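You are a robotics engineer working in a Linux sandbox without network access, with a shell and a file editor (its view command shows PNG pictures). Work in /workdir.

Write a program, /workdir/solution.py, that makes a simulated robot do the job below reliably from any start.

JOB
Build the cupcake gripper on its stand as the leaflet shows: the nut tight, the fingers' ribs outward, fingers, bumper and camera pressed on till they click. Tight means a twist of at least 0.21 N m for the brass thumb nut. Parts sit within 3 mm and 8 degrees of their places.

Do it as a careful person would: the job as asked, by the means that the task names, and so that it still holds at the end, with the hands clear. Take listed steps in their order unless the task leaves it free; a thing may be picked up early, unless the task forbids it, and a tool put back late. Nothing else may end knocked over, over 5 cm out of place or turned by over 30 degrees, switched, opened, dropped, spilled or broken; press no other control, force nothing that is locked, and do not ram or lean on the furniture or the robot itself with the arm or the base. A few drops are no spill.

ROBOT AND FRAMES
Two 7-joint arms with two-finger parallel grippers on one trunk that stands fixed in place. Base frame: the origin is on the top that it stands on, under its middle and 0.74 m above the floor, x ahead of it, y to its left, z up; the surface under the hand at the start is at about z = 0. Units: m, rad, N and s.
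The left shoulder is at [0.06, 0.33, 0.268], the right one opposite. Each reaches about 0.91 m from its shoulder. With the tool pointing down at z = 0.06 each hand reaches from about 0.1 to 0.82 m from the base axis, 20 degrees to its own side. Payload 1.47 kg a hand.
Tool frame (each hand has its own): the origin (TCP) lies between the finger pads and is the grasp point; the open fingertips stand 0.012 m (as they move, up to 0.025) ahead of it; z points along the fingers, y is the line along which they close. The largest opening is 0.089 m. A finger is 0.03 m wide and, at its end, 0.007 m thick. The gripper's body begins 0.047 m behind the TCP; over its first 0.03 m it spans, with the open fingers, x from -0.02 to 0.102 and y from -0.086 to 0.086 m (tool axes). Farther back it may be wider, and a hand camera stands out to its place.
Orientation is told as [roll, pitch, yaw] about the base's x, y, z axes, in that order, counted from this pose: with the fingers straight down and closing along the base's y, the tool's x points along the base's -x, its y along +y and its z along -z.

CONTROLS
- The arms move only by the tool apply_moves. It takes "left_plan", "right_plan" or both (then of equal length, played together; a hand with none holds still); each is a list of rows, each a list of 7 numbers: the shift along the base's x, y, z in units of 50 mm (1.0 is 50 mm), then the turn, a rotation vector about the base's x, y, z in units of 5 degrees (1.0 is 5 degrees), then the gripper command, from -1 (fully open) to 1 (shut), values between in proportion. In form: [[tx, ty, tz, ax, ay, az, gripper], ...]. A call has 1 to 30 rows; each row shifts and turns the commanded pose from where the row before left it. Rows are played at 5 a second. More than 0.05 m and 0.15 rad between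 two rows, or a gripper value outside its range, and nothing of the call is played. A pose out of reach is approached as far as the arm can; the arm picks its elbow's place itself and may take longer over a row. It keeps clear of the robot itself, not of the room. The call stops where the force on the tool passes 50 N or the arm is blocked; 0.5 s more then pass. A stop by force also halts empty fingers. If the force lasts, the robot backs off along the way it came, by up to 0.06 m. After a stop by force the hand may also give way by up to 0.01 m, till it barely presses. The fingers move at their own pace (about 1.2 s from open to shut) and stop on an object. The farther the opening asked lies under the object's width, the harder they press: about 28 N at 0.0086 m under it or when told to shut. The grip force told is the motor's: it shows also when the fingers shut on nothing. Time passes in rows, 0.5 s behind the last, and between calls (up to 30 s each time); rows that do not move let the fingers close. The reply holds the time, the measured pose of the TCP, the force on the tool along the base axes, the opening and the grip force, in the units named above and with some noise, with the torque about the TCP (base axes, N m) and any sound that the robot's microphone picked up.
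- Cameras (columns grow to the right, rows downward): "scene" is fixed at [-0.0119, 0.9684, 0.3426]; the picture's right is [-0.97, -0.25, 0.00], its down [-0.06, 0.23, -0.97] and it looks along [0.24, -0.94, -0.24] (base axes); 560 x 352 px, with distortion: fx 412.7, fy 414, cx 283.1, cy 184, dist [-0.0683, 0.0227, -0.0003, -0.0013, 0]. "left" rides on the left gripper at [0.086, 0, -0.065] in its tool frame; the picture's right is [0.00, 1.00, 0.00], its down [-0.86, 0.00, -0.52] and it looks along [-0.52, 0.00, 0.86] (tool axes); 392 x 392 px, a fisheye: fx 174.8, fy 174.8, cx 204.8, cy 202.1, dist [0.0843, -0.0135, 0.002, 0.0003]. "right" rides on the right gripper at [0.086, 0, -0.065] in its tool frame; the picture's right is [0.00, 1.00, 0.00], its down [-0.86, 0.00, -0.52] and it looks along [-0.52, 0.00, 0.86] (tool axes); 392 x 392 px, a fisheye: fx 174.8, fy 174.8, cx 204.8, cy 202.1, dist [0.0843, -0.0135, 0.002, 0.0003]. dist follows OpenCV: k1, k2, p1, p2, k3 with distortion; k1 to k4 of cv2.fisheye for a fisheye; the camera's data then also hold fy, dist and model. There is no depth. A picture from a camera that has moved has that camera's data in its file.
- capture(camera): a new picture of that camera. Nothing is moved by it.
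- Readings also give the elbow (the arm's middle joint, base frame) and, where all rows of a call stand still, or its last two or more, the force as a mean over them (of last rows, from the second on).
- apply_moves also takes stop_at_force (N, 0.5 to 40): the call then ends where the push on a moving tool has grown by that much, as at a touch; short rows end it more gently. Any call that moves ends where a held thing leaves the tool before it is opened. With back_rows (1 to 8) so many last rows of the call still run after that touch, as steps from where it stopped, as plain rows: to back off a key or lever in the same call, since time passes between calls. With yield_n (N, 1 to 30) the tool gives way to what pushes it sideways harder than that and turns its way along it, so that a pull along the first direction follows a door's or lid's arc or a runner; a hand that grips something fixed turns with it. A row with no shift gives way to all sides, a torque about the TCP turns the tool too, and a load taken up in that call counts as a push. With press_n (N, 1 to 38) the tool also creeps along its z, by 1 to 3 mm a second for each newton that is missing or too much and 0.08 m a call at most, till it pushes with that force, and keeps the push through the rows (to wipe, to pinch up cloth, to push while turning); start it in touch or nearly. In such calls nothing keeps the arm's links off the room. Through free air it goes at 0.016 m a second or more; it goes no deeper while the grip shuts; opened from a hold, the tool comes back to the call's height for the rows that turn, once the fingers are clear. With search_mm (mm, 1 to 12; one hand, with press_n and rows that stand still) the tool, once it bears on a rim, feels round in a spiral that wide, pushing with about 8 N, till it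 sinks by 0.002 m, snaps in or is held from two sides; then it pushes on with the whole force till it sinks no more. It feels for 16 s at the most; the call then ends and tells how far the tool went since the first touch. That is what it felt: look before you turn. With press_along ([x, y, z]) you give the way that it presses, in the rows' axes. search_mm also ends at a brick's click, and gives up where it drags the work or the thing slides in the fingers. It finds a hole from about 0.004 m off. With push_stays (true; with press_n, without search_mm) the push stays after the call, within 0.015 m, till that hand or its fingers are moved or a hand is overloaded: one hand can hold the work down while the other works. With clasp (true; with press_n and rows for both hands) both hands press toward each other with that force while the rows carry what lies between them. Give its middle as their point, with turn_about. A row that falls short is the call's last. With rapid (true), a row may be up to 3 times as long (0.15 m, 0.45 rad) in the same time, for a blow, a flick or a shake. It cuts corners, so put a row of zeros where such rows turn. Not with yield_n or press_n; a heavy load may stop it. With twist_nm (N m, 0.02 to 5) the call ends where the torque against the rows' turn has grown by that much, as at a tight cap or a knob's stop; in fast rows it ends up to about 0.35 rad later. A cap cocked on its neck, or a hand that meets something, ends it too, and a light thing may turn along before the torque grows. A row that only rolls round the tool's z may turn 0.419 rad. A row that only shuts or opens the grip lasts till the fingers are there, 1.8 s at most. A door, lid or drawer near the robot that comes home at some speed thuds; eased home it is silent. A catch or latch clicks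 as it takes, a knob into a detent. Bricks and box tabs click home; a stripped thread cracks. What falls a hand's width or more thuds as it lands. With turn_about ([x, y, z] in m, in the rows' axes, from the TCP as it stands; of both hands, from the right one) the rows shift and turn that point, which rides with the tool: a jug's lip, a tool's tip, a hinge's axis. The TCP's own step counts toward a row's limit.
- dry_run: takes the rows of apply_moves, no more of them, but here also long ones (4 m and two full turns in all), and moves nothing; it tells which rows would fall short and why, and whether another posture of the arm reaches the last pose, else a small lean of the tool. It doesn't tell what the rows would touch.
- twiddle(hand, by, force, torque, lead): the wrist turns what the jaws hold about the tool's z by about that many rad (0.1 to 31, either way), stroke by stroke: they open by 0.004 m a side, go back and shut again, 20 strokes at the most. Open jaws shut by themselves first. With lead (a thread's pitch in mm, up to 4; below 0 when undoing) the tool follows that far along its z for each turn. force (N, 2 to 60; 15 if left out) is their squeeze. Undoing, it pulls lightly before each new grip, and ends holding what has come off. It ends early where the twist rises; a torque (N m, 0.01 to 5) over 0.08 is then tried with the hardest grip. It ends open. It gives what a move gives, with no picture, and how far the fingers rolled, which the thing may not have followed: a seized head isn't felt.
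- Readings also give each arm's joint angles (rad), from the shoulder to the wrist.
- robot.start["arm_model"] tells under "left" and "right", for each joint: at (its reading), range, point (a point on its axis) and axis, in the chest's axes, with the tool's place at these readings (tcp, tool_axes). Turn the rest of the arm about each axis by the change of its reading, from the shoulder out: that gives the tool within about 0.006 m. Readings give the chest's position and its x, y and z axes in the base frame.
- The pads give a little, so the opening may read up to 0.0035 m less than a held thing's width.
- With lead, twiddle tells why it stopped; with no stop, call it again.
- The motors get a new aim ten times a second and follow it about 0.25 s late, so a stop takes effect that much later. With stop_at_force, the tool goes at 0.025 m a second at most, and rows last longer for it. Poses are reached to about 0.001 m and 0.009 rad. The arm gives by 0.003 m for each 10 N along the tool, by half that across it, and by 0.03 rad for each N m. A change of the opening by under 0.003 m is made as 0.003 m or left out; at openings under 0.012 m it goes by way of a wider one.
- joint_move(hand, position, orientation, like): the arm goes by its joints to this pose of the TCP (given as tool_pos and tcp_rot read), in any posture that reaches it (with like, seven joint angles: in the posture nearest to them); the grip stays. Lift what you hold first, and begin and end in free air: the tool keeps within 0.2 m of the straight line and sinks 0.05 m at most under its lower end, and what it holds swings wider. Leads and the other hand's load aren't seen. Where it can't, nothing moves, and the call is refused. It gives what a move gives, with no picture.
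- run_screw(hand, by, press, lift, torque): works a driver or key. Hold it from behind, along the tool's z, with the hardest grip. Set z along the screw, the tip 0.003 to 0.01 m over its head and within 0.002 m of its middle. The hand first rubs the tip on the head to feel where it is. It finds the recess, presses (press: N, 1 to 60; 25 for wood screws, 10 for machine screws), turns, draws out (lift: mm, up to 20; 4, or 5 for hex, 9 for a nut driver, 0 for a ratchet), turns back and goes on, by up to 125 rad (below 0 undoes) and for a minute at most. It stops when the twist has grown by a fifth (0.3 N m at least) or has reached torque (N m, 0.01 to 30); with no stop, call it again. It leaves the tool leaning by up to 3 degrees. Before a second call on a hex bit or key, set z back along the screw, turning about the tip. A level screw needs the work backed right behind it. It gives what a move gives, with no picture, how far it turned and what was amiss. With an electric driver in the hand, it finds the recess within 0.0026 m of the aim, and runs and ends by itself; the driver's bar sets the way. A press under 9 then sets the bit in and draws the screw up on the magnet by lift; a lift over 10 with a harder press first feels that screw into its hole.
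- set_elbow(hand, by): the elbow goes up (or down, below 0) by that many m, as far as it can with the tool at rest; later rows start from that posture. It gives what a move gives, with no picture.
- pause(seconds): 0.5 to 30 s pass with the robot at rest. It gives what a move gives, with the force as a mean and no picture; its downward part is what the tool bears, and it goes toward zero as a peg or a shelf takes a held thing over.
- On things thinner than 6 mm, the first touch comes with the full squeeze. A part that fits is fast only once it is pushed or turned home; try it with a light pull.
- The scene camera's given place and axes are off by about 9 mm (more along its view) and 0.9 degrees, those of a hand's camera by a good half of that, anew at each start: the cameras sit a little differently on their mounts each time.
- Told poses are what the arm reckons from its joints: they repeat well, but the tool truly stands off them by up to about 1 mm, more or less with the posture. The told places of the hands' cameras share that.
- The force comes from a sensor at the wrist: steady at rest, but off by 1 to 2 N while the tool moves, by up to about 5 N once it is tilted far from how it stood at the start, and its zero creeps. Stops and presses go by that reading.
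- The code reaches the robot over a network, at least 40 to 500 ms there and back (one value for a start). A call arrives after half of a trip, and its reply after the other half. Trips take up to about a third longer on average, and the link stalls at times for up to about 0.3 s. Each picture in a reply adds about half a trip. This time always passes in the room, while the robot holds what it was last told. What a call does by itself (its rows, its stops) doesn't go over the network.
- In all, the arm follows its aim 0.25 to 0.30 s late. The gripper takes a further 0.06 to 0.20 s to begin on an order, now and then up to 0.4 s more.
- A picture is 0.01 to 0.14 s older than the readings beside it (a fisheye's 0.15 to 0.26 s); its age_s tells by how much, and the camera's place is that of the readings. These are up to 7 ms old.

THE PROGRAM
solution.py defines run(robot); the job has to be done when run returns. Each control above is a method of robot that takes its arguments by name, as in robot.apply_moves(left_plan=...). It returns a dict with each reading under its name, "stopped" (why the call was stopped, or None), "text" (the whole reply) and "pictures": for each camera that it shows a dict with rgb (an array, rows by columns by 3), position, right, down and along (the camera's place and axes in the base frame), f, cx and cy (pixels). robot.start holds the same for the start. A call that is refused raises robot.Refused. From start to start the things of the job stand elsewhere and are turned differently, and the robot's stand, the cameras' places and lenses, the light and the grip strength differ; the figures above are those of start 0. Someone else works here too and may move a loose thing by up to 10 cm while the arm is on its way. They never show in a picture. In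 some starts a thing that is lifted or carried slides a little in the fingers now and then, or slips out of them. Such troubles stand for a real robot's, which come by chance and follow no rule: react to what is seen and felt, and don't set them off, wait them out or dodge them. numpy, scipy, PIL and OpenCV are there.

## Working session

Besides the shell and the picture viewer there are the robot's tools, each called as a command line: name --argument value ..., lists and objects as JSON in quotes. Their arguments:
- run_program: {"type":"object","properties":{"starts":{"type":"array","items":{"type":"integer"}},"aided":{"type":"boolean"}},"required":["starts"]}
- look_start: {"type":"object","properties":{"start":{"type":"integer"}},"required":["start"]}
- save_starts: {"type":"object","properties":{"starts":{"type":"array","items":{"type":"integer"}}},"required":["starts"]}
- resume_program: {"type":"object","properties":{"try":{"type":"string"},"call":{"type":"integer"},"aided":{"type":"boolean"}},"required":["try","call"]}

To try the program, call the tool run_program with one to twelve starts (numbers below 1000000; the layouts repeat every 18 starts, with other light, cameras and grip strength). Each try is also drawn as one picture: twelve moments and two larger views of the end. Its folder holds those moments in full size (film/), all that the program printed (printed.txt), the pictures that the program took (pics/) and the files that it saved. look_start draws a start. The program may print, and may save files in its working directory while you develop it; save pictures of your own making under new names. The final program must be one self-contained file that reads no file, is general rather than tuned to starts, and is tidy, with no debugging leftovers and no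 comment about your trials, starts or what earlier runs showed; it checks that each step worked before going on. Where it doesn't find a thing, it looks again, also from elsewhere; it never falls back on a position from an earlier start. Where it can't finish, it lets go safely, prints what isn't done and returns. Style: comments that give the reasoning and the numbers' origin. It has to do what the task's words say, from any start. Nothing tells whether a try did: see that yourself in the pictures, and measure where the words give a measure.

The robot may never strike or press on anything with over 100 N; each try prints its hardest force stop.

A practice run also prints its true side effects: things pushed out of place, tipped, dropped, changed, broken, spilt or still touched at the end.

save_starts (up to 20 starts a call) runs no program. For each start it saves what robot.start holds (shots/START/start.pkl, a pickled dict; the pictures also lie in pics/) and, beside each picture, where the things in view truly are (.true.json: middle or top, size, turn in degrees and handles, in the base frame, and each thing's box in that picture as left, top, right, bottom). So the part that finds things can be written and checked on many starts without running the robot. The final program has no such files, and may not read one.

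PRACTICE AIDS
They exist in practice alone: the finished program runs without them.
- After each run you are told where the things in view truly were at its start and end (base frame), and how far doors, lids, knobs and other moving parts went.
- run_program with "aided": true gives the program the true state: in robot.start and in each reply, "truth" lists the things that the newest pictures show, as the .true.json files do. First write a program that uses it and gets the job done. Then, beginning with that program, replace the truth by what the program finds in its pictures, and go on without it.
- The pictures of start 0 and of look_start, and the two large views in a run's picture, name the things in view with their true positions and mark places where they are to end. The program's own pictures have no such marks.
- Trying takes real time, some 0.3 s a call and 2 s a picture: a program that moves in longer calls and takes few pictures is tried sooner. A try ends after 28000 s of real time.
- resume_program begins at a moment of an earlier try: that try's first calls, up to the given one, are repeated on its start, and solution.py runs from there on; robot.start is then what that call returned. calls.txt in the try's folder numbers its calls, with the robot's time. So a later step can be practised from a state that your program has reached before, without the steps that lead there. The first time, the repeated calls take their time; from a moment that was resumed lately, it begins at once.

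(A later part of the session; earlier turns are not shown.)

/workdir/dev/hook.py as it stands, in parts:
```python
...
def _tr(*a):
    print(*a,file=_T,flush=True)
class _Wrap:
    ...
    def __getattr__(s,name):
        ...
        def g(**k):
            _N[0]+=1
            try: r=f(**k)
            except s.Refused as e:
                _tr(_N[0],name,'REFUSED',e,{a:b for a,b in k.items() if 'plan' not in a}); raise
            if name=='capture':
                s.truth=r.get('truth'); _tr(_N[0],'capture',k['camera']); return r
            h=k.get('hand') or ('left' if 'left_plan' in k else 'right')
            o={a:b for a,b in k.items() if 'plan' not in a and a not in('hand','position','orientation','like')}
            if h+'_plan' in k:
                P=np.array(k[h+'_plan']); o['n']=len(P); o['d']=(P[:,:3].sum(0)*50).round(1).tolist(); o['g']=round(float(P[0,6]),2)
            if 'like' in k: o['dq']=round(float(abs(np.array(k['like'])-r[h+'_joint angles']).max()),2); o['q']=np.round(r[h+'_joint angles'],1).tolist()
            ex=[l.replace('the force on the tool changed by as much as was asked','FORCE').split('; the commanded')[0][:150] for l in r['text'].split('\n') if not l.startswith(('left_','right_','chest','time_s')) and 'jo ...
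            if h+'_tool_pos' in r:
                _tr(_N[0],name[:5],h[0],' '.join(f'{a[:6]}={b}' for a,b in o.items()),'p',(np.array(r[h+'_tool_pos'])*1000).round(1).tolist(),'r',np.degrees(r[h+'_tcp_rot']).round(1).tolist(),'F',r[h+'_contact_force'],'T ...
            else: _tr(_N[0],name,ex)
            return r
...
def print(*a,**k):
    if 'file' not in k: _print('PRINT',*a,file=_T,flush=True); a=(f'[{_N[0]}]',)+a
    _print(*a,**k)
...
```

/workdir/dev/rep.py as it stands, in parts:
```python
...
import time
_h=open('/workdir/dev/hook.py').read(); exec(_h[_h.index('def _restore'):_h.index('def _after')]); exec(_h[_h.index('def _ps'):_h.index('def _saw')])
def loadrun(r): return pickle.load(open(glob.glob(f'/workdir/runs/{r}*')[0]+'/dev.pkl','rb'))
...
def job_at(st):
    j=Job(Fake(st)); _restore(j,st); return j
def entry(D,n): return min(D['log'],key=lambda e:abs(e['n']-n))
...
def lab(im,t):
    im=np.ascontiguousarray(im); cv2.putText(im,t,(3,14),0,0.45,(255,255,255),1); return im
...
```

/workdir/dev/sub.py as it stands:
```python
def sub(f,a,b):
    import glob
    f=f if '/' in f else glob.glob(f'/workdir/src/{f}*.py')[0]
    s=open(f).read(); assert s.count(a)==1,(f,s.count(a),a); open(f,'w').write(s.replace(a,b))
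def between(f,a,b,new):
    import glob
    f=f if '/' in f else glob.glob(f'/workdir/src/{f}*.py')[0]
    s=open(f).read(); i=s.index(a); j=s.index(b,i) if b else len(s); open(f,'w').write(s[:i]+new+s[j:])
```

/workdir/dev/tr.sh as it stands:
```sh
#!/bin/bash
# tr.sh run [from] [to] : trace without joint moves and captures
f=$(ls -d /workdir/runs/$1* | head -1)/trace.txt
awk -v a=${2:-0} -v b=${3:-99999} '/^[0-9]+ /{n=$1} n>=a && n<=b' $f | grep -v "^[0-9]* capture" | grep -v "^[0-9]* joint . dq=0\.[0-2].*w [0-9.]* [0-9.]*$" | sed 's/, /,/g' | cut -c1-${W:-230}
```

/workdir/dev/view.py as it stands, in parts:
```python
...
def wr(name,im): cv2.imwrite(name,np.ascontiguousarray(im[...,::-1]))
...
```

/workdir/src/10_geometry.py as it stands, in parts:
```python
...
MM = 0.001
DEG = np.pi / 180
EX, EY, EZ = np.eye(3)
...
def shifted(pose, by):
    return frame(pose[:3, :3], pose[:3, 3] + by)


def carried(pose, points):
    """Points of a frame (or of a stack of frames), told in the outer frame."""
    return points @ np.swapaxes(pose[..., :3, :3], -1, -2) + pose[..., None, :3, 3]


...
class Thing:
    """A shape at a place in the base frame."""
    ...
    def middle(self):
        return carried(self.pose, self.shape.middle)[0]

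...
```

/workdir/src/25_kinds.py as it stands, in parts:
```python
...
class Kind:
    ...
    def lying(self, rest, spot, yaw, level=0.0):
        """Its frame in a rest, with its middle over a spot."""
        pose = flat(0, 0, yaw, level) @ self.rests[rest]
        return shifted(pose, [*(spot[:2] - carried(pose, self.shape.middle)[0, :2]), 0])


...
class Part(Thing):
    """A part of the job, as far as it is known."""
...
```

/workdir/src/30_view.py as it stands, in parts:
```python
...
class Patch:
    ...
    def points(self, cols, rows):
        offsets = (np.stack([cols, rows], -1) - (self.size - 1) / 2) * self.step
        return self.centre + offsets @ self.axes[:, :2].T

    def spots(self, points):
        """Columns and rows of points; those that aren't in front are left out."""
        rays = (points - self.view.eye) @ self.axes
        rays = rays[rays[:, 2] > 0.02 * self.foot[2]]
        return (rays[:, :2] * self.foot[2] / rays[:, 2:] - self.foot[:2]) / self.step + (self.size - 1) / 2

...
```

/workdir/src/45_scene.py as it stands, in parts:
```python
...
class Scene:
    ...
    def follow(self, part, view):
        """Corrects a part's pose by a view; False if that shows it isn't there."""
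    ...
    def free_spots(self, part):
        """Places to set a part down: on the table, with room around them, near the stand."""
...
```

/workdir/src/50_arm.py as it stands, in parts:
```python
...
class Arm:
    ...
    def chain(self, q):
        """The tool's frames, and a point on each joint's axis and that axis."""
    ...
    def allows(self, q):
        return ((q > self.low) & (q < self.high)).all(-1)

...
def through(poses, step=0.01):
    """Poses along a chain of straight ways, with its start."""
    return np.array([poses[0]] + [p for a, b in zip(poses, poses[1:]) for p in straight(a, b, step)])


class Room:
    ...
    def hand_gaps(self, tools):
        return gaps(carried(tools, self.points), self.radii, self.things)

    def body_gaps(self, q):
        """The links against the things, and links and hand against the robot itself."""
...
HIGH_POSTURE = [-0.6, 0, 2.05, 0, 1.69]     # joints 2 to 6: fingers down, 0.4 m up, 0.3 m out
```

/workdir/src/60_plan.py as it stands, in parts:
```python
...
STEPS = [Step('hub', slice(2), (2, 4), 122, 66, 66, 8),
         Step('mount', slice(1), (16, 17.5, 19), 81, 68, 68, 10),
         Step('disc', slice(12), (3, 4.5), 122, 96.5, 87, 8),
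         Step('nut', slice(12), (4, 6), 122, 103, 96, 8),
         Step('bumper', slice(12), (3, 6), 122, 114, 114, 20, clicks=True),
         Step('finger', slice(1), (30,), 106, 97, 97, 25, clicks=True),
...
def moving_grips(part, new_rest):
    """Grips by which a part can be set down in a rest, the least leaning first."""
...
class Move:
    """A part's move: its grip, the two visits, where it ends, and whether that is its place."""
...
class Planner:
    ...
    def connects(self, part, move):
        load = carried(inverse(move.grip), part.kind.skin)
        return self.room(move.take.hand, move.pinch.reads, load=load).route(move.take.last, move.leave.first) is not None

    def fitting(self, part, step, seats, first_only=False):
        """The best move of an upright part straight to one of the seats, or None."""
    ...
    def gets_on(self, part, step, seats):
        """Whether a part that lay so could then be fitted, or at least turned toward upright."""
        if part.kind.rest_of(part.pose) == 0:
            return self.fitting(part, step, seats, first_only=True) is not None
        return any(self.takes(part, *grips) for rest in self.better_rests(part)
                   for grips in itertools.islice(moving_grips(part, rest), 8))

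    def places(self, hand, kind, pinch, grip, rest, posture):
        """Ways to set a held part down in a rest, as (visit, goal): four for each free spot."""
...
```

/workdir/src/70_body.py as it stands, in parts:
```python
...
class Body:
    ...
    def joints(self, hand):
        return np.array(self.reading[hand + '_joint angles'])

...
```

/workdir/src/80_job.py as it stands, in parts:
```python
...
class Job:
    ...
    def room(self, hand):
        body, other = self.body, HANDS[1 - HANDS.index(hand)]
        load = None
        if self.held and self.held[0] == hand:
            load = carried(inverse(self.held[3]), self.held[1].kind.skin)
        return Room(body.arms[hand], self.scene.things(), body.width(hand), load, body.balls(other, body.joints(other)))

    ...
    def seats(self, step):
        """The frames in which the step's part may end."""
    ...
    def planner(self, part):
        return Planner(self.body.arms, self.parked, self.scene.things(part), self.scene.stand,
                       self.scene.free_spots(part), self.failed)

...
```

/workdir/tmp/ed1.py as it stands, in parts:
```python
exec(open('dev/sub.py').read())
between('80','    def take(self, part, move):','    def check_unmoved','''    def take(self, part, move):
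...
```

```bash
cd /workdir && f=runs/015_start1/trace.txt; awk '/^[0-9]+ /{n=$1} n>=189 && n<=322' $f | grep -v "capture\|^    [~+] \(finger\|nut\|bumper\|camera\|disc\)" | sed 's/, /,/g' | grep -v "apply.*stop_a=5 n=2 " | awk '/REFUSED/{c++; next} {if(c){print "  ",c,"refused"; c=0}; print}' | cut -c1-200 | head -40; sed -n '155,160p' runs/015_start1/calls.txt | cut -c1-400
```

```text
   65 refused
254 joint l dq=0.03 q=[1.1,-0.5,-0.4,2.7,1.9,-0.4,0.8] p [443.8,201.6,238.3] r [25.1,-41.8,-58.1] F [0.8,-2.0,0.5] Tz 0.17 w 24.0 27.9
255 joint l dq=0.01 q=[0.3,-0.5,-0.2,2.6,2.1,-0.5,0.2] p [431.2,414.1,242.9] r [41.3,-19.9,-52.5] F [-0.4,-1.8,0.4] Tz 0.17 w 24.0 27.8
256 apply l n=3 d=[0.0,0.0,0.0] g=-0.35 p [431.3,413.8,242.8] r [41.3,-19.9,-52.5] F [-0.2,-1.5,0.7] Tz 0.15 w 60.2 0.1 heard: thud,thud
    HELD mount@[441.0,420.1,230.1] y-60 r10 d0.00 tilt50  truth[-102.0,-459.1,-143.1] yaw90.0 tilt0
    + new camera@[512.6,598.1,12.0] y175 r1 d0.35  truth[-33.6,-651.1,-0.0] yaw155.0 tilt90
258 joint l dq=0.01 q=[-0.2,-0.5,-0.1,2.4,1.4,0.2,0.2] p [527.3,487.8,425.4] r [69.9,-9.7,-86.8] F [-0.1,-1.5,0.9] Tz 0.22 w 60.2 0.1 heard: thud
259 joint l dq=0.02 q=[-0.7,-0.6,-0.1,2.2,0.7,1.0,0.2] p [438.4,547.2,445.8] r [47.2,11.9,-106.3] F [0.6,-1.7,0.2] Tz 0.19 w 60.2 0.1
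260 joint l dq=0.04 q=[-1.2,-0.6,-0.0,2.1,-0.0,1.7,0.2] p [157.5,596.8,411.0] r [0.2,0.3,-99.9] F [0.1,-0.5,0.0] Tz 0.01 w 60.2 0.0
261 joint r dq=0.04 q=[-1.8,-0.8,-0.3,2.2,-0.3,1.7,-0.3] p [-139.1,-517.3,386.8] r [1.4,1.0,76.8] F [0.6,-0.1,0.2] Tz -0.01 w 40.0 0.1
262 joint r dq=0.03 q=[-2.5,-0.9,-0.6,2.3,-0.5,1.6,0.2] p [-213.4,-240.2,330.7] r [-0.1,-0.1,0.0] F [0.7,0.3,-0.4] Tz -0.01 w 40.0 0.1
263 apply r n=3 d=[0.0,0.0,0.0] g=-0.35 p [-213.1,-239.1,330.5] r [0.0,-0.1,0.0] F [0.6,0.1,0.2] Tz -0.01 w 60.2 0.0
    HELD mount@[158.5,600.9,394.4] y-100 r0 d0.00 tilt10  truth[180.5,-639.9,-307.4] yaw90.0 tilt0
265 joint r dq=0.01 q=[-2.0,-0.5,-0.3,2.1,-0.2,1.5,0.1] p [-211.7,-544.0,373.0] r [4.7,2.3,42.9] F [-0.2,-0.1,-0.1] Tz -0.01 w 60.2 0.0
266 joint r dq=0.02 q=[-1.5,-0.1,-0.0,1.9,-0.0,1.4,0.0] p [79.1,-772.1,330.6] r [0.1,-0.1,90.0] F [0.4,-0.1,0.2] Tz -0.02 w 60.2 0.0
    HELD mount@[158.5,600.8,394.3] y-100 r0 d0.00 tilt10  truth[180.5,-639.8,-307.3] yaw90.0 tilt0
268 joint r dq=0.04 q=[-1.2,-0.6,-0.0,2.1,-0.0,1.7,0.1] p [157.0,-596.0,411.5] r [0.0,0.0,107.4] F [0.3,0.3,0.1] Tz -0.01 w 60.2 0.0
269 joint l dq=0.08 q=[-0.5,0.1,0.1,1.4,-0.0,1.7,0.2] p [483.0,545.5,431.1] r [-0.4,0.2,-139.8] F [0.3,0.0,0.0] Tz 0.01 w 60.2 0.1
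270 joint l dq=0.01 q=[0.3,0.7,0.0,0.7,-0.0,1.7,0.3] p [672.6,157.9,329.9] r [-0.1,0.1,-179.8] F [-0.1,-0.6,-0.1] Tz 0.0 w 60.2 0.1
    HELD mount@[675.6,158.8,313.4] y-180 r0 d0.00 tilt10  truth[-294.6,-238.8,-226.4] yaw1.0 tilt0
    + new mount@[658.2,608.9,19.0] y161 r0 d0.59  truth[-319.2,-647.9,68.0] yaw90.0 tilt0
    + new camera@[714.0,593.0,12.0] y174 r1 d0.58  truth[-235.0,-646.0,-0.0] yaw155.0 tilt90
272 joint l dq=0.02 q=[-0.4,0.5,-0.0,1.4,0.0,1.2,0.4] p [617.2,569.8,211.2] r [0.0,0.1,-135.2] F [0.3,0.3,0.0] Tz 0.0 w 60.2 0.0
273 joint l dq=0.02 q=[-0.4,0.5,-0.0,1.5,0.0,1.1,0.4] p [617.9,568.3,152.1] r [0.0,0.0,-135.2] F [0.4,-0.4,-0.5] Tz 0.01 w 60.2 0.0
    HELD mount@[620.0,571.2,135.6] y-135 r0 d0.00 tilt10  truth[-281.0,-610.2,-48.6] yaw90.0 tilt0
    - lost camera@[714.0,593.0,12.0] y174 r1 d0.58
    ~ mount@[658.3,648.3,19.0] y-136 r0 d0.20 by 66.6  truth[-319.3,-687.3,68.0] yaw90.0 tilt0
    + new camera@[654.1,607.7,12.0] y4 r1 d0.22  truth[-175.1,-660.7,-0.0] yaw155.0 tilt90
CHOSE mount@[658.3,648.3,19.0] y-136 r0 d0.20 left pinch0 lean0 open30 cost0.6/0.1 final=True goal[296.4,-79.9,68.0] cpu62
275 joint l dq=0.03 q=[-0.5,0.8,-0.0,1.2,0.0,1.1,0.3] p [656.5,644.4,104.9] r [0.0,0.1,-135.8] F [0.3,0.0,-0.2] Tz 0.01 w 60.2 0.0
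276 apply l n=3 d=[0.0,0.0,0.0] g=0.31 p [656.6,644.6,103.9] r [0.0,0.1,-135.8] F [0.4,0.1,0.2] Tz 0.0 w 30.7 0.1
    HELD mount@[658.7,647.5,87.4] y-136 r0 d0.00 tilt10  truth[-319.7,-686.5,-0.4] yaw90.0 tilt0
    ~ mount@[662.4,688.7,19.0] y-92 r0 d0.17 by 53.4  truth[-323.4,-727.7,68.0] yaw90.0 tilt0
PRINT Trying again: the mount is not where it was.
278 apply l stop_a=5 n=5 d=[0.0,0.0,60.0] g=0.31 p [656.4,644.8,164.0] r [0.0,0.1,-135.8] F [0.6,-0.2,-0.4] Tz 0.0 w 30.7 0.0
279 apply l n=3 d=[0.0,0.0,0.0] g=-0.35 p [656.4,644.7,164.0] r [0.0,0.1,-135.8] F [0.7,-0.4,0.0] Tz 0.0 w 60.2 0.2
    + new camera@[605.1,613.8,12.0] y11 r1 d0.27  truth[-126.1,-666.8,-0.0] yaw155.0 tilt90
STATE 280 mount
CHOSE mount@[662.4,688.7,19.0] y-92 r0 d0.17 left pinch0 lean0 open44 cost0.2/0.5 final=True goal[296.4,-79.9,68.0] cpu63
281 joint l dq=0.02 q=[-0.5,1.0,-0.0,0.9,0.0,1.2,1.0] p [662.4,685.1,100.9] r [0.1,0.1,-92.2] F [-0.2,-0.4,-0.1] Tz 0.0 w 60.2 0.0
155 308.4 s joint_move
156 310.0 s joint_move
157 311.8 s apply_moves
158 311.9 s capture
159 314.0 s joint_move
160 315.7 s joint_move
```

```bash
cd /workdir && W=210 dev/tr.sh 015_start0 272 296 | grep -v "stop_a=5 n=2 "; echo; W=250 dev/tr.sh 015_start0 362 380 | grep -v "stop_a=5 n=2 "| tail -14;  W=250 dev/tr.sh 015_start0 396 408 | grep -v "stop_a=5 n=2 " | tail -8; W=250 dev/tr.sh 015_start0 424 437 | grep -v "stop_a=5 n=2 " | tail -8
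```

```text
272 apply r stop_a=5 n=5 d=[-0.7,0.5,-48.2] g=-0.17 p [424.1,-164.7,39.8] r [0.3,0.2,-165.1] F [1.1,0.8,0.3] Tz -0.01 w 52.5 0.0
275 apply r stop_a=5 n=6 d=[-0.2,-0.6,-12.7] g=-0.17 p [424.4,-165.4,27.8] r [0.3,0.2,-165.1] F [0.9,0.6,-0.2] Tz -0.01 w 52.5 0.1
276 apply r n=3 d=[0.0,0.0,0.0] g=1.0 p [424.4,-165.4,27.8] r [0.4,0.2,-165.1] F [1.0,0.6,0.0] Tz 0.0 w 31.5 28.2
277 apply r n=5 d=[-0.2,0.2,59.7] g=1.0 p [424.8,-165.3,87.4] r [-0.2,-0.2,-165.1] F [1.1,0.6,-0.3] Tz -0.01 w 31.5 27.6
    HELD bumper@[340.6,69.2,169.9] y45 r0 d0.00 tilt0  truth[5.4,10.8,-2.9] yaw-147.0 tilt0
281 apply r stop_a=5 n=4 d=[-0.5,0.8,-33.4] g=1.0 p [339.7,71.5,156.4] r [0.2,0.0,-120.3] F [1.1,0.6,-0.1] Tz 0.0 w 31.5 27.8
284 apply r stop_a=4 n=8 d=[0.4,-0.9,-15.6] g=1.0 p [339.9,71.5,154.7] r [-0.1,0.0,-120.0] F [0.8,0.5,0.4] Tz 0.0 w 31.5 27.9 stopped in row 3 (right hand): FORCE
285 apply r press_=[0,0,-1] press_=8 n=3 d=[0.0,0.0,0.0] g=1.0 p [340.3,72.6,154.1] r [-0.1,0.4,-120.0] F [0.4,0.0,7.3] Tz 0.0 w 31.5 28.4
286 apply r press_=[0,0,-1] press_=20 search=3 n=3 d=[0.0,0.0,0.0] g=1.0 p [343.5,80.1,135.4] r [1.7,2.5,-120.0] F [0.3,0.2,1.6] Tz -0.02 w 31.2 27.7 the right tool went since the first touch: [0.0033,0.0077,-0
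287 apply r press_=[0,0,-1] press_=20 search=5 n=3 d=[0.0,0.0,0.0] g=1.0 p [348.6,83.4,128.3] r [1.9,4.1,-120.7] F [3.7,9.1,5.4] Tz -0.14 w 31.5 28.1 the right tool went since the first touch: [0.003,0.0017,-0.
288 apply r n=6 d=[-8.8,-12.8,61.2] g=1.0 p [337.5,64.5,183.7] r [0.1,-1.2,-119.9] F [1.1,0.1,-0.3] Tz -0.01 w 31.5 27.8
PRINT Trying again: the bumper did not go home.
    HELD bumper@[379.9,240.5,59.5] y60 r0 d0.00 tilt0  truth[2.1,10.5,0.5] yaw-144.0 tilt51
292 apply r stop_a=5 n=4 d=[0.1,-0.5,-43.0] g=1.0 p [379.2,240.0,36.2] r [0.1,0.0,-104.7] F [1.6,0.7,0.2] Tz -0.02 w 31.5 27.9 stopped in row 4 (right hand): FORCE
293 apply r stop_a=3 n=9 d=[0.6,0.8,-11.4] g=1.0 p [379.3,240.0,36.2] r [0.1,-0.1,-104.7] F [1.2,0.6,0.4] Tz -0.02 w 31.5 27.6 stopped in row 3 (right hand): FORCE
294 apply r n=3 d=[0.0,0.0,0.0] g=-0.08 p [379.4,240.0,35.1] r [0.1,-0.1,-104.7] F [1.3,0.6,0.0] Tz -0.02 w 48.5 0.0
295 apply r n=5 d=[0.0,0.0,60.0] g=-0.08 p [379.2,239.9,95.7] r [0.1,0.0,-104.7] F [1.1,0.6,-0.1] Tz -0.01 w 48.5 0.1
    ~ bumper@[381.3,242.6,8.5] y60 r0 d0.19 by 3.8  truth[-0.3,-1.6,0.5] yaw-128.0 tilt0
STATE 296 bumper
CHOSE bumper@[381.3,242.6,8.5] y60 r0 d0.19 right pinch0 lean0 open52 cost0.0/0.0 final=True goal[340.0,70.0,114.0] cpu35

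    ~ camera@[428.8,-18.9,12.0] y-114 r1 d0.18 by 2.8  truth[0.2,-0.1,-0.0] yaw-115.0 tilt90
    ~ finger@[380.5,-157.6,38.5] y-120 r0 d0.18 by 2.6  truth[-1.5,-2.4,0.5] yaw-121.0 tilt0
364 apply r stop_a=5 n=5 d=[-0.1,1.7,-48.0] g=0.1 p [379.5,-156.5,67.2] r [0.1,0.0,-120.3] F [1.1,0.6,0.3] Tz 0.0 w 40.0 0.0
367 apply r stop_a=5 n=5 d=[-0.1,-0.5,-11.7] g=0.1 p [380.0,-157.2,55.3] r [-0.3,0.3,-120.4] F [1.1,0.7,0.1] Tz 0.0 w 40.0 0.0
368 apply r n=3 d=[0.0,0.0,0.0] g=1.0 p [380.0,-157.2,55.5] r [-0.3,0.3,-120.1] F [1.2,1.0,0.6] Tz 0.0 w 13.5 27.9
369 apply r n=5 d=[0.3,0.2,59.5] g=1.0 p [380.8,-156.9,115.4] r [0.2,0.1,-120.1] F [1.3,0.8,-0.1] Tz 0.0 w 13.5 27.2
    HELD finger@[338.5,28.4,183.7] y-92 r0 d0.00 tilt0  truth[-0.5,-2.4,1.3] yaw-92.0 tilt0
373 apply r stop_a=5 n=4 d=[-0.0,0.6,-33.2] g=1.0 p [338.2,30.3,167.4] r [0.2,-0.2,-91.6] F [1.2,0.8,0.0] Tz 0.01 w 20.0 27.8
375 apply r stop_a=4 n=8 d=[-0.1,-0.2,-16.1] g=1.0 p [338.3,29.7,153.5] r [-0.1,0.0,-91.7] F [1.0,2.1,1.2] Tz 0.01 w 20.0 27.7 stopped in row 8 (right hand): FORCE
376 apply r press_=[0,0,-1] press_=8 n=3 d=[0.0,0.0,0.0] g=1.0 p [338.6,30.2,153.3] r [-0.1,-0.1,-91.7] F [-1.0,-0.9,8.1] Tz 0.0 w 20.0 28.2
377 apply r press_=[0,0,-1] press_=25 search=3 n=3 d=[0.0,0.0,0.0] g=1.0 p [337.0,31.9,152.9] r [0.5,0.8,-90.4] F [4.8,4.5,8.6] Tz 0.01 w 20.0 27.9 the right tool went since the first touch: [-0.0018,0.0014,-0.0004]
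378 apply r press_=[0,0,-1] press_=25 search=5 n=3 d=[0.0,0.0,0.0] g=1.0 p [338.5,32.9,152.5] r [0.4,0.5,-92.7] F [2.3,1.4,6.5] Tz 0.01 w 20.0 27.4 the right tool went since the first touch: [0.0015,0.0013,-0.0005]
379 apply r n=5 d=[-0.2,-3.4,48.5] g=1.0 p [336.2,28.3,196.8] r [-0.3,-0.6,-91.4] F [1.2,0.7,0.3] Tz -0.01 w 20.0 27.8
PRINT Trying again: the finger did not go home.
    HELD finger@[338.8,27.7,183.7] y-92 r0 d0.00 tilt0  truth[0.2,-2.7,0.3] yaw-91.0 tilt0
400 apply r stop_a=5 n=4 d=[-0.3,1.1,-33.2] g=1.0 p [337.9,31.3,167.6] r [-0.1,-0.1,-91.5] F [1.3,1.0,0.5] Tz 0.02 w 20.0 27.9
403 apply r stop_a=4 n=8 d=[-0.1,0.3,-15.3] g=1.0 p [338.5,29.6,161.2] r [-0.1,0.0,-91.5] F [1.5,0.9,1.1] Tz 0.02 w 20.0 27.6 stopped in row 5 (right hand): FORCE
404 apply r press_=[0,0,-1] press_=8 n=3 d=[0.0,0.0,0.0] g=1.0 p [338.2,30.7,157.8] r [-0.2,0.2,-91.4] F [0.8,3.1,2.2] Tz 0.01 w 20.0 28.1
405 apply r press_=[0,0,-1] press_=25 search=3 n=3 d=[0.0,0.0,0.0] g=1.0 p [339.8,30.9,153.3] r [-1.3,-1.4,-90.5] F [-3.0,1.6,9.7] Tz -0.03 w 20.0 27.9 the right tool went since the first touch: [0.0014,0.0,-0.0004]
406 apply r press_=[0,0,-1] press_=25 search=5 n=3 d=[0.0,0.0,0.0] g=1.0 p [340.2,34.4,152.8] r [-1.3,-1.2,-90.0] F [-4.4,2.0,5.6] Tz -0.04 w 20.0 27.9 the right tool went since the first touch: [0.0003,0.0036,-0.0004]
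407 apply r n=5 d=[-1.9,-4.9,48.2] g=1.0 p [340.6,28.9,199.6] r [0.4,-0.1,-91.4] F [1.5,0.9,0.6] Tz 0.01 w 20.0 27.5
PRINT Trying again: the finger did not go home.
430 apply r stop_a=4 n=8 d=[0.2,-0.2,-16.3] g=1.0 p [338.2,29.1,161.2] r [-0.1,0.3,-91.9] F [1.3,0.6,1.5] Tz 0.0 w 20.0 28.4 stopped in row 5 (right hand): FORCE
431 apply r press_=[0,0,-1] press_=8 n=3 d=[0.0,0.0,0.0] g=1.0 p [338.6,29.6,161.0] r [-0.1,0.3,-91.8] F [0.0,-1.4,8.1] Tz 0.01 w 20.0 28.5
432 apply r press_=[0,0,-1] press_=25 search=3 n=3 d=[0.0,0.0,0.0] g=1.0 p [338.4,32.0,152.1] r [-0.1,1.0,-91.6] F [1.4,0.9,1.6] Tz -0.02 w 20.0 28.2 the right tool went since the first touch: [-0.0002,0.002,-0.0087] heard: snap stopped in row 3 (rig
433 apply r n=3 d=[0.0,0.0,0.0] g=0.19 p [338.4,32.0,152.1] r [-0.1,1.0,-91.6] F [1.7,0.7,0.9] Tz 0.01 w 36.0 0.2
434 apply r n=5 d=[0.0,0.0,60.0] g=0.19 p [338.5,31.8,212.4] r [-0.1,1.0,-91.6] F [1.7,0.7,0.8] Tz 0.01 w 36.0 0.0
INSPECT finger@[338.5,28.8,135.5] y-91 r0 d0.18 [0.96 0.8 ]  truth[-0.5,-0.8,0.5] yaw-92.0 tilt0 hub hub@[339.5,70.8,73.5] y89 r0 d0.17  truth[0.5,-0.8,0.5] yaw87.0 tilt0
STATE 435 finger
CHOSE finger@[130.0,41.7,11.2] y-89 r2 d0.17 right pinch1 lean0 open44 cost0.1/0.5 final=False goal[418.5,238.0,12.4] cpu45
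```

```bash
cd /workdir && W=200 dev/tr.sh 015_start3 425 553 | grep -v "stop_a=5\|g=.*n=3 d=\[0.0" | grep "CHOSE\|PRINT\|camera\|REFUS\|heard\|left the"; grep -n "CHOSE finger" runs/015_start2/trace.txt | head -3
```

```text
STATE 427 camera
CHOSE camera@[223.4,14.1,12.0] y-170 r1 d0.15 left pinch0 lean25 open44 cost1.3/1.4 final=False goal[340.0,-140.0,0.0] cpu51
    ~ camera@[226.4,15.3,12.0] y-170 r1 d0.16 by 3.2  truth[-2.4,-1.3,-0.0] yaw-171.0 tilt90
437 joint_move REFUSED it found no way there; nothing moved {'hand': 'left','position': [0.3204408674078547,-0.14057291716638182,0.1399958847557007],'like': [1.4135368089393292,0.37170608330551186,0.0
PRINT Trying again: the left arm stopped on its way: it found no way there; nothing moved.
    HELD camera@[340.4,-140.3,62.6] y20 r1 d0.00 tilt90  truth[2.6,-2.7,-0.6] yaw-60.0 tilt90
    ~ camera@[338.7,-142.1,12.0] y-60 r1 d0.17 by 3.0  truth[1.3,-1.9,-0.0] yaw-149.0 tilt90
STATE 445 camera
CHOSE camera@[338.7,-142.1,12.0] y-60 r1 d0.17 right pinch0 lean45 open44 cost1.3/0.0 final=False goal[340.0,-140.0,0.0] cpu52
    ~ camera@[340.6,-142.7,12.0] y-60 r1 d0.18 by 2.1  truth[-0.6,-1.3,-0.0] yaw-149.0 tilt90
458 joint r dq=0.02 q=[0.6,0.5,-0.0,1.9,0.0,1.6,0.0] p [357.6,-129.9,86.7] r [0.4,-44.1,-149.8] F [-0.4,0.4,-0.1] Tz 0.11 w 0.0 22.3 stopped (right hand): the held thing left the tool
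PRINT Trying again: the right arm stopped on its way: stopped (right hand): the held thing left the tool; the commanded pose is now the measured one.
    + new camera@[412.2,-119.1,12.0] y36 r1 d0.20  truth[1.8,4.1,10.0] yaw176.0 tilt180
STATE 461 camera
CHOSE camera@[412.2,-119.1,12.0] y36 r1 d0.20 left pinch0 lean45 open44 cost0.6/0.5 final=False goal[340.0,-140.0,0.0] cpu54
    ~ camera@[411.9,-115.0,21.5] y-152 r2 d0.18 by 44.9  truth[2.1,0.0,0.5] yaw176.0 tilt180
PRINT Trying again: the camera is not where it was.
STATE 469 camera
CHOSE camera@[411.9,-115.0,21.5] y-152 r2 d0.18 left pinch0 lean0 open44 cost0.2/0.2 final=False goal[340.0,-140.0,43.0] cpu55
    ~ camera@[411.9,-114.3,21.5] y-152 r2 d0.17 by 0.7  truth[2.1,-0.7,0.5] yaw176.0 tilt180
    HELD camera@[340.5,-140.0,71.8] y-150 r2 d0.00 tilt180  truth[0.5,0.0,0.2] yaw178.0 tilt180
    ~ camera@[341.0,-139.2,21.5] y-150 r2 d0.17 by 1.3 
STATE 484 camera
CHOSE camera@[341.0,-139.2,21.5] y-150 r2 d0.17 right pinch0 lean45 open44 cost0.0/1.8 final=False goal[358.6,-150.7,12.0] cpu56
    ~ camera@[333.6,-144.8,21.5] y-150 r2 d0.17 by 9.2 
PRINT Trying again: the camera is not where it was.
STATE 492 camera
CHOSE camera@[333.6,-144.8,21.5] y-150 r2 d0.17 right pinch0 lean45 open44 cost0.0/1.8 final=False goal[358.6,-150.7,12.0] cpu57
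    ~ camera@[333.4,-144.4,21.5] y-150 r2 d0.17 by 0.4 
    HELD camera@[339.9,-140.6,62.4] y-30 r1 d0.00 tilt90  truth[0.1,0.6,8.6] yaw-121.0 tilt90
    ~ camera@[340.6,-136.8,12.0] y150 r1 d0.17 by 2.9  truth[-0.6,-0.2,-0.0] yaw-120.0 tilt90
STATE 507 camera
CHOSE camera@[340.6,-136.8,12.0] y150 r1 d0.17 left pinch0 lean45 open44 cost1.3/0.5 final=False goal[340.0,-140.0,0.0] cpu58
    ~ camera@[339.7,-137.3,12.0] y150 r1 d0.18 by 1.2  truth[0.3,0.3,-0.0] yaw-120.0 tilt90
    HELD camera@[340.5,-139.7,71.7] y-150 r0 d0.00 tilt0  truth[0.5,-0.3,0.3] yaw-121.0 tilt0
    ~ camera@[337.4,-142.2,21.5] y-150 r0 d0.18 by 3.3  truth[2.6,1.2,0.5] yaw-122.0 tilt0
STATE 529 camera
CHOSE camera@[337.4,-142.2,21.5] y-150 r0 d0.18 left pinch6 lean16 open44 cost0.0/0.2 final=True goal[282.8,13.8,40.0] cpu61
    ~ camera@[339.5,-141.1,21.5] y-150 r0 d0.17 by 2.4  truth[0.5,0.1,0.5] yaw-122.0 tilt0
    HELD camera@[282.5,13.2,111.7] y165 r0 d0.00 tilt0  truth[0.5,-0.2,-0.7] yaw-167.0 tilt0
INSPECT camera@[282.8,13.8,61.5] y165 r0 d0.17 [0. 0.]  truth[1.2,0.2,0.5] yaw-168.0 tilt0 hub hub@[339.6,69.3,73.5] y91 r0 d0.16  truth[0.4,0.7,0.5] yaw89.0 tilt0
PRINT The gripper is built.
PRINT The hand stays where it is: the left arm has no free way.
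PRINT calls 553 pics 95 cpu 61
375:CHOSE finger@[457.3, -21.1, 11.2] y-22 r2 d0.20 right pinch1 lean0 open44 cost0.1/0.4 final=False goal[401.0, 172.3, 12.4] cpu31
396:CHOSE finger@[380.6, 140.4, 11.2] y-30 r2 d0.20 right pinch1 lean0 open44 cost0.0/0.4 final=False goal[401.0, 172.3, 12.4] cpu33
415:CHOSE finger@[379.6, 140.8, 11.2] y-31 r2 d0.20 right pinch1 lean0 open44 cost0.0/0.4 final=False goal[401.0, 172.3, 12.4] cpu35
```

```bash
cd /workdir && cat > tmp/b.py <<'EOF'
exec(open('dev/rep.py').read())
D=loadrun('015_start0')
for e in D['log']:
    if 255<e['n']<300:
        print(e['n'],[(t['centre'],t['yaw'],t['tilt']) for t in e['truth'] if 'bumper' in t['name']])
ims=[]
for n in (271,280,291,372,399):
    e=entry(D,n); ims.append(lab(e['pic']['rgb'].copy(),str(e['n'])))
wr('tmp/a.png',np.hstack(ims[:3]))
wr('tmp/b.png',np.hstack([cv2.resize(i[150:370,95:315],None,fx=3,fy=3,interpolation=cv2.INTER_CUBIC) for i in ims[3:]]))
EOF
OMP_NUM_THREADS=1 python3 tmp/b.py; grep -n "^27[6-9]\|^280" runs/015_start0/trace.txt | cut -c1-200; cat dev/load.py
```

```text
267 [([0.423, -0.167, 0.009], 175.0, 0)]
271 [([0.423, -0.167, 0.009], 175.0, 0)]
280 [([0.346, 0.08, 0.167], -147.0, 0)]
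291 [([0.382, 0.251, 0.06], -144.0, 51)]
296 [([0.381, 0.241, 0.009], -128.0, 0)]
299 [([0.381, 0.241, 0.009], -128.0, 0)]
352:276 apply r n=3 d=[0.0, 0.0, 0.0] g=1.0 p [424.4, -165.4, 27.8] r [0.4, 0.2, -165.1] F [1.0, 0.6, 0.0] Tz 0.0 w 31.5 28.2
353:277 apply r n=5 d=[-0.2, 0.2, 59.7] g=1.0 p [424.8, -165.3, 87.4] r [-0.2, -0.2, -165.1] F [1.1, 0.6, -0.3] Tz -0.01 w 31.5 27.6
354:278 joint r dq=0.01 q=[0.4, -0.1, 0.0, 2.4, 0.0, 0.8, 0.2] p [424.5, -164.2, 147.4] r [-0.2, -0.2, -165.1] F [1.0, 0.6, 0.0] Tz -0.01 w 31.5 27.8
355:279 joint r dq=0.01 q=[1.0, 0.1, -0.0, 2.0, -0.0, 1.0, -0.1] p [340.4, 70.0, 189.2] r [0.1, 0.0, -120.3] F [1.1, 0.7, -0.1] Tz -0.01 w 31.5 27.6
356:280 capture right
import glob,sys,pickle,json
sys.path.insert(0,'/workdir/dev')
for f in sorted(glob.glob('/workdir/src/[0-9]*.py')): exec(compile(open(f).read(),f,'exec'))
from view import grid,wr
def overlay(patch,things,col=(255,255,0),zoom=1,gain=1.0):
    im=cv2.resize(np.clip(patch.rgb*gain,0,255).astype('u1'),None,fx=zoom,fy=zoom,interpolation=cv2.INTER_CUBIC)
    for t in things:
        for p in t.shape.pieces:
            P=carried(t.pose,p.corners); S=(patch.spots(P)+0.5)*zoom-0.5
            if len(S)<len(P): continue
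            S=np.round(S.clip(-5000,5000)*16).astype(int); h=p.hull; eye=(patch.view.eye-t.pose[:3,3])@t.pose[:3,:3]
            front=h.equations[:,:3]@eye+h.equations[:,3]>0
            for i,s in enumerate(h.simplices):
                for k,j in enumerate(h.neighbors[i]):
                    c=h.equations[i,:3]@h.equations[j,:3]
                    if front[i] and (not front[j] or c<0.8):
                        a,b=np.delete(s,k); cv2.line(im,tuple(S[a].tolist()),tuple(S[b].tolist()),col,1,cv2.LINE_AA,4)
    return im
def toolpose(r,h): return frame(Rotation.from_euler('xyz',r[h+'_tcp_rot']).as_matrix()@np.diag([-1.,1,-1]),r[h+'_tool_pos'])
def truepose(t):
    k=[k for n,k in KINDS.items() if t['name'].endswith(n) or (n=='hub' and 'hub' in t['name'])][0]; c=np.array(t['centre']); a=t['yaw']*DEG
    if k.name=='finger' and t['tilt']>45:
        A=np.array([np.cos(a),np.sin(a),0]); B=np.cross(EZ,A); R=np.c_[A,EZ,-B]; return k,frame(R,c+0.0025*A+0.039*B+[0,0,0.001])
    if k.name=='camera' and t['tilt']>45:
        A=np.array([np.cos(a),np.sin(a),0]); return k,frame(np.c_[-EZ,np.cross(EZ,A),A],c-0.0215*A)
    P=flat(c[0],c[1],a,t['foot_top_z'][0])
    if k.name=='mount': P=P@frame(pos=(0.003,0,0))
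    if k.name=='finger': P=P@frame(pos=(0.0025,0,0))
    return k,P
```

View /workdir/tmp/a.png

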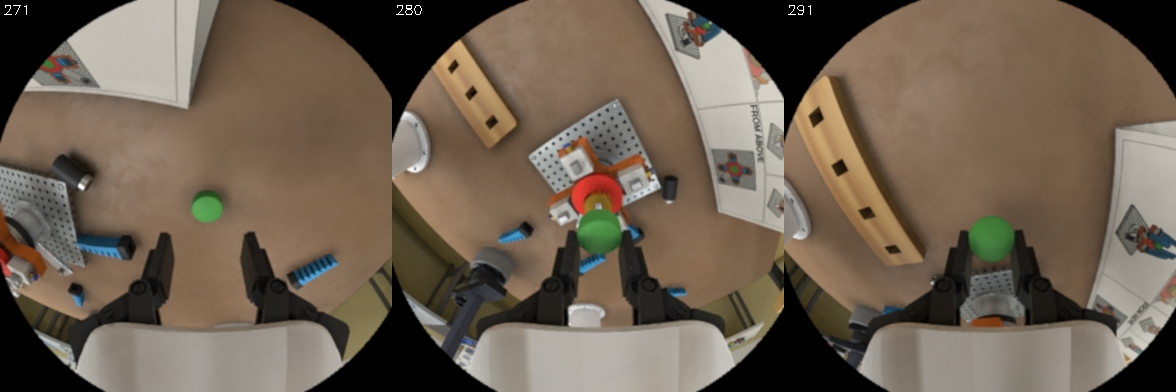

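View /workdir/tmp/b.png

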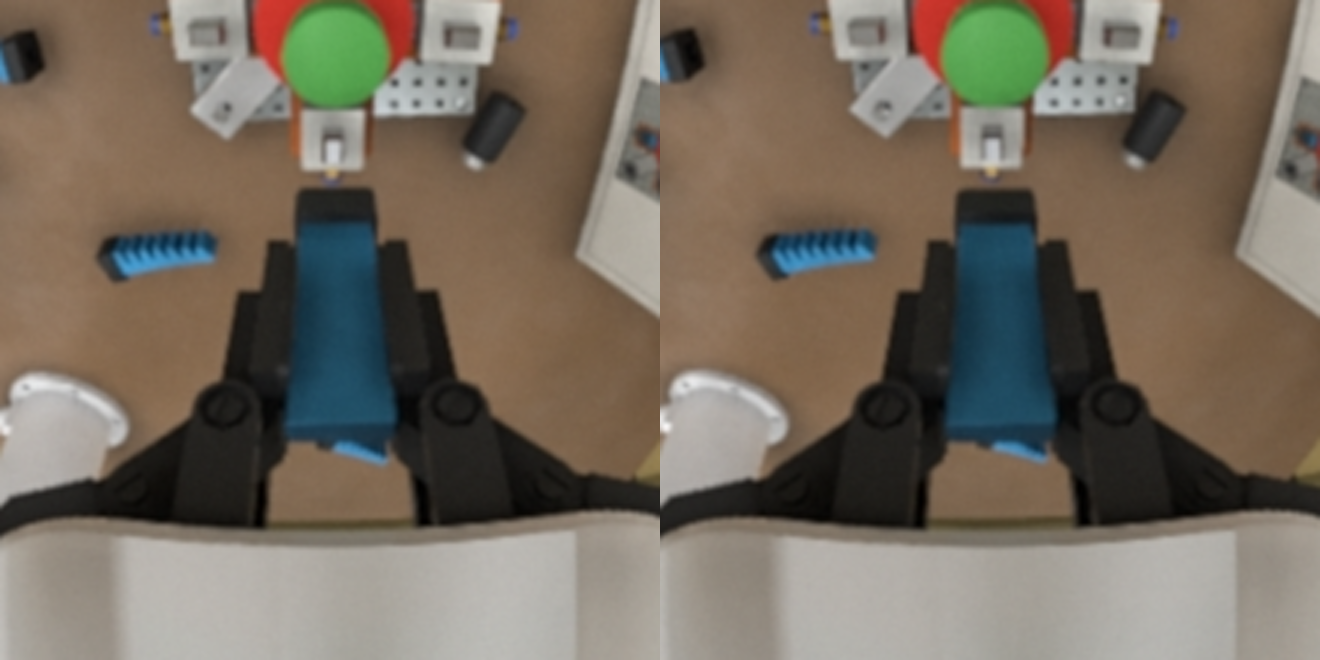

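```bash
cd /workdir && python3 - <<'EOF'
exec(open('dev/sub.py').read())
sub('dev/hook.py',"_tr(_N[0],name,'REFUSED',e,{a:b for a,b in k.items() if 'plan' not in a}); raise","_N[0]-=1; _tr(_N[0],name,'REFUSED',e,k.get('hand'),np.round(k.get('position',0),3),np.round(k.get('like',0),2)); raise")
EOF
W=170 dev/tr.sh 015_start0 620 650 | grep -v "stop_a=5" ; cat > tmp/r.py <<'EOF'
exec(open('dev/rep.py').read())
D=loadrun('015_start3'); j=job_at(D['end']); h='left'; room=j.room(h); q=j.body.joints(h); arm=room.arm
f=lambda a:(a*1000).round().astype(int)
tool=arm.chain(q)[0]; print(q,f(tool[0,:3,3]),f(room.hand_gaps(tool)),f(room.body_gaps(q[None])))
trail,ok=arm.follow([q],[shifted(tool[0],k*EZ) for k in np.arange(1,14)*0.02]); t=trail[:,0]; print(ok,f(room.hand_gaps(arm.chain(t)[0])),f(room.body_gaps(t)),arm.allows(t))
print(j.rest[h], f(room.hand_gaps(arm.chain(j.rest[h])[0])),f(room.body_gaps(j.rest[h][None])))
D=loadrun('015_start2'); n=[n for n in D['states']][-2]; j=job_at(D['states'][n]); step=STEPS[5]
p=[p for p in j.scene.parts if p.kind.name=='finger' and abs(p.middle[1]-0.14)<0.01][0]; P=j.planner(p); seats=j.seats(step)
print(j.scene.free_spots(p)); 
for spot in P.spots:
    print(spot,[int(P.fitting(Part(p.kind,p.kind.lying(0,spot,y),0),step,seats,True) is not None) for y in np.arange(0,360,60)*DEG])
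print([(k[0],v is not None) for k,v in P.seat_visits.items()])
takes=[(pinch,grip,take) for pinch,fr,w in moving_grips(p,0) for grip,take in P.takes(p,pinch,fr,w)]
for pinch,grip,take in takes[:6]:
    pl=list(P.places(take.hand,p.kind,pinch,grip,0,take.last)); print(take.hand,round(take.cost,1),len(pl),[int(P.connects(p,Move(pinch,grip,take,l,g,False))) for l,g in pl[:8]],[int(P.gets_on(Part(p.kind,g,0),step,seats)) for l,g in pl[:8]])
EOF
OMP_NUM_THREADS=1 python3 tmp/r.py
```

```text
    HELD camera@[339.8,-140.8,72.1] y-150 r0 d0.00 tilt0  truth[0.2,0.8,-0.1] yaw30.0 tilt1
622 apply l stop_a=3 n=8 d=[-0.4,-0.6,-10.2] g=1.0 p [357.5,-130.2,38.0] r [0.0,-45.0,-149.8] F [1.5,-0.3,1.2] Tz -0.04 w 24.0 28.2 stopped in row 7 (left hand): FORCE
623 apply l n=3 d=[0.0,0.0,0.0] g=0.1 p [357.4,-130.2,38.0] r [0.0,-45.0,-149.8] F [1.4,-0.1,0.7] Tz -0.04 w 40.5 0.0
624 apply l n=5 d=[36.7,21.2,42.4] g=0.1 p [394.3,-109.1,80.3] r [0.0,-45.0,-149.8] F [1.3,0.0,0.6] Tz -0.04 w 40.5 0.1
    ~ camera@[338.6,-141.0,21.5] y-150 r0 d0.16 by 2.2  truth[1.4,1.0,0.5] yaw30.0 tilt0
STATE 625 camera
CHOSE camera@[338.6,-141.0,21.5] y-150 r0 d0.16 left pinch2 lean16 open44 cost0.2/0.2 final=True goal[283.3,13.6,40.0] cpu62
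629 apply l n=3 d=[0.0,0.0,0.0] g=0.01 p [327.4,-161.2,97.8] r [0.1,-16.0,59.9] F [1.3,0.2,0.7] Tz 0.02 w 44.5 0.1
    ~ camera@[339.0,-140.3,21.5] y-150 r0 d0.16 by 0.9  truth[1.0,0.3,0.5] yaw30.0 tilt0
634 apply l n=3 d=[0.0,0.0,0.0] g=1.0 p [336.1,-145.8,40.3] r [-0.3,-16.3,60.0] F [1.2,0.0,1.0] Tz 0.04 w 23.5 28.0
635 apply l n=5 d=[0.0,-0.4,59.7] g=1.0 p [335.4,-146.1,99.7] r [0.0,-15.9,60.4] F [1.3,0.2,0.6] Tz 0.03 w 23.5 27.8
PRINT Trying again: the left arm has no free way.
    HELD camera@[340.1,-139.4,71.3] y-150 r0 d0.00 tilt0  truth[0.9,0.4,-0.3] yaw30.0 tilt0
639 apply l stop_a=3 n=9 d=[-0.2,0.2,-11.4] g=1.0 p [337.7,-146.5,40.5] r [0.3,-16.2,59.8] F [1.5,-0.1,1.3] Tz 0.03 w 23.5 28.4 stopped in row 9 (left hand): FORCE
640 apply l n=3 d=[0.0,0.0,0.0] g=0.1 p [337.7,-146.5,40.5] r [0.3,-16.2,59.8] F [1.2,0.0,0.9] Tz 0.03 w 39.5 0.0
641 apply l n=5 d=[-8.3,-14.3,57.7] g=0.1 p [329.5,-161.0,97.9] r [0.3,-16.2,59.8] F [1.3,0.1,0.6] Tz 0.02 w 39.5 0.0
    ~ camera@[339.8,-140.6,21.5] y-150 r0 d0.16 by 0.7  truth[1.2,0.6,0.5] yaw30.0 tilt0
STATE 642 camera
CHOSE camera@[339.8,-140.6,21.5] y-150 r0 d0.16 left pinch2 lean16 open44 cost0.2/0.2 final=True goal[283.3,13.6,40.0] cpu67
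644 apply l n=3 d=[0.0,0.0,0.0] g=0.01 p [328.9,-160.6,97.8] r [-0.1,-15.9,60.0] F [1.3,0.0,0.6] Tz 0.03 w 44.5 0.2
    ~ camera@[339.9,-140.4,21.5] y-150 r0 d0.16 by 0.2  truth[1.1,0.4,0.5] yaw30.0 tilt0
648 apply l n=3 d=[0.0,0.0,0.0] g=1.0 p [337.2,-146.7,39.9] r [-0.1,-15.8,60.0] F [1.4,0.0,1.1] Tz 0.04 w 23.5 28.1
649 apply l n=6 d=[-0.1,0.3,60.1] g=1.0 p [338.0,-145.3,99.9] r [0.1,-16.1,59.9] F [1.3,0.0,0.4] Tz 0.03 w 23.5 27.8
PRINT Trying again: the left arm has no free way.
[ 0.937  0.01   0.155  2.288 -0.227  1.016 -0.621] [277  -6 138] [19] [40]
[ True] [21 21 22 28 40 40 40 40 40 40 40 40 40] [40 40 40 40 40 40 40 40 40 40 40 40 40] [ True  True  True  True  True  True  True  True  True  True  True  True
  True]
[-1.22173048 -0.6         0.          2.05        0.          1.69
  0.        ] [40] [40]
[array([0.38, 0.14, 0.  ]), array([0.42, 0.3 , 0.  ]), array([ 0.16, -0.02,  0.  ]), array([0.52, 0.32, 0.  ]), array([ 0.52, -0.38,  0.  ]), array([ 0.26, -0.18,  0.  ])]
[0.38 0.14 0.  ] [1, 1, 1, 1, 1, 1]
[0.42 0.3  0.  ] [1, 1, 1, 1, 1, 1]
[ 0.16 -0.02  0.  ] [1, 1, 1, 1, 1, 1]
[0.52 0.32 0.  ] [1, 1, 1, 1, 1, 1]
[ 0.52 -0.38  0.  ] [1, 1, 1, 1, 1, 1]
[ 0.26 -0.18  0.  ] [1, 1, 1, 1, 1, 1]
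[('right', True), ('right', True), ('right', True), ('right', True), ('left', True), ('left', True), ('left', True), ('left', True), ('left', True), ('left', True), ('left', True), ('left', True), ('right', True), ('right', True), ('right', True), ('right', True)]
right 0.1 0 [] []
left 0.6 0 [] []
right 0.9 0 [] []
left 1.4 0 [] []
left 1.4 19 [1, 1, 1, 1, 1, 1, 1, 1] [1, 1, 1, 1, 1, 1, 1, 1]
right 1.9 19 [1, 1, 1, 1, 1, 1, 1, 1] [1, 1, 1, 1, 1, 1, 1, 1]
```

```bash
cd /workdir && cat > tmp/r.py <<'EOF'
exec(open('dev/rep.py').read())
f=lambda a:(np.array(a)*1000).round(1)
D=loadrun('015_start2'); n=[n for n in D['states']][-2]; j=job_at(D['states'][n]); step=STEPS[5]
arm=j.body.arms['left']
for q in ([-1.22,-0.1,0,1.6,0,1.7,0],[-1.22,0,0,1.45,0,1.45,0],[-1.22,-0.2,0,1.7,0,1.7,0],[-1.22,0.0,0,1.3,0,1.84,0],[-1.22,*HIGH_POSTURE,0]):
    t,p,a=arm.chain(q); print(q,f(t[0,:3,3]),t[0,:3,2].round(2),f(p[0,3]))
p=[p for p in j.scene.parts if p.kind.name=='finger' and abs(p.middle[1]-0.14)<0.01][0]; P=j.planner(p); seats=j.seats(step)
takes=[(pinch,grip,take) for pinch,fr,w in moving_grips(p,0) for grip,take in P.takes(p,pinch,fr,w)]
for pinch,grip,take in takes[:6:2]:
    print(take.hand,p.kind.pinches.index(pinch),f(grip[:3,3]),grip[:3,2].round(2),grip[:3,0].round(2))
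    goal=p.kind.lying(0,P.spots[0],0); tool=goal@grip
    print(f(P.room(take.hand,pinch.reads).hand_gaps(tool[None])),[f(P.room(take.hand,pinch.width+s*MM,[Thing(p.kind.shape,goal)]).hand_gaps(through([tool,shifted(tool,-0.06*tool[:3,2])]))) for s in (16,10,6)])
    r=P.room(take.hand,pinch.reads); pts=carried(tool,r.points); i=(pts[:,2]-r.radii).argmin(); print(f(r.points[i]),f(pts[i]))
EOF
OMP_NUM_THREADS=1 python3 tmp/r.py
```

```text
[-1.22, -0.1, 0, 1.6, 0, 1.7, 0] [204.3 725.1 415.6] [-0.02 -0.05 -1.  ] [ 67.8 351.6 564.8]
[-1.22, 0, 0, 1.45, 0, 1.45, 0] [237.  814.7 457.8] [ 0.08  0.22 -0.97] [ 77.9 379.3 561. ]
[-1.22, -0.2, 0, 1.7, 0, 1.7, 0] [194.  697.1 416.4] [-0.02 -0.05 -1.  ] [ 57.6 323.7 565.6]
[-1.22, 0.0, 0, 1.3, 0, 1.84, 0] [210.3 741.5 480.7] [ 0.  0. -1.] [ 77.9 379.3 561. ]
[-1.22, -0.6, 0, 2.05, 0, 1.69, 0] [157.7 597.7 411.1] [ 0.  0. -1.] [ 18.  215.4 539.5]
right 1 [ 0.  22.3 25.7] [ 0.   -0.91 -0.41] [ 0.    0.41 -0.91]
[-45.7] [array([-45.7, -41.6, -37.5, -33.4, -29.3, -25.2, -21.1]), array([-45.7, -41.6, -37.5, -33.4, -29.3, -25.2, -21.1]), array([-45.7, -41.6, -37.5, -33.4, -29.3, -25.2, -21.1])]
[113. -18. -85.] [364.  286.  -42.7]
right 2 [-1.7 22.1 44. ] [ 0.07 -0.83 -0.56] [ 0.1   0.56 -0.82]
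[-9.] [array([-9. , -3.5,  2.1,  7.7, 13.3, 18.8, 24.4]), array([-9. , -3.5,  2.1,  7.7, 13.3, 18.8, 24.4]), array([-9. , -3.5,  2.1,  7.7, 13.3, 18.8, 24.4])]
[101. -18. -63.] [368.2 270.9  -6. ]
left 2 [-1.9 20.9 45.7] [ 0.07 -0.83 -0.56] [-0.1  -0.56  0.82]
[17.9] [array([ 5.6,  7.4,  8.3,  8.1, 15.4, 23.7, 32. ]), array([ 4.3,  5.3,  5.3,  6.9, 15.1, 23.4, 31.7]), array([ 2.3,  3.3,  3.3,  6.7, 15. , 23.3, 31.6])]
[-15.   13.3  24.9] [370.1 148.7  17.9]
```

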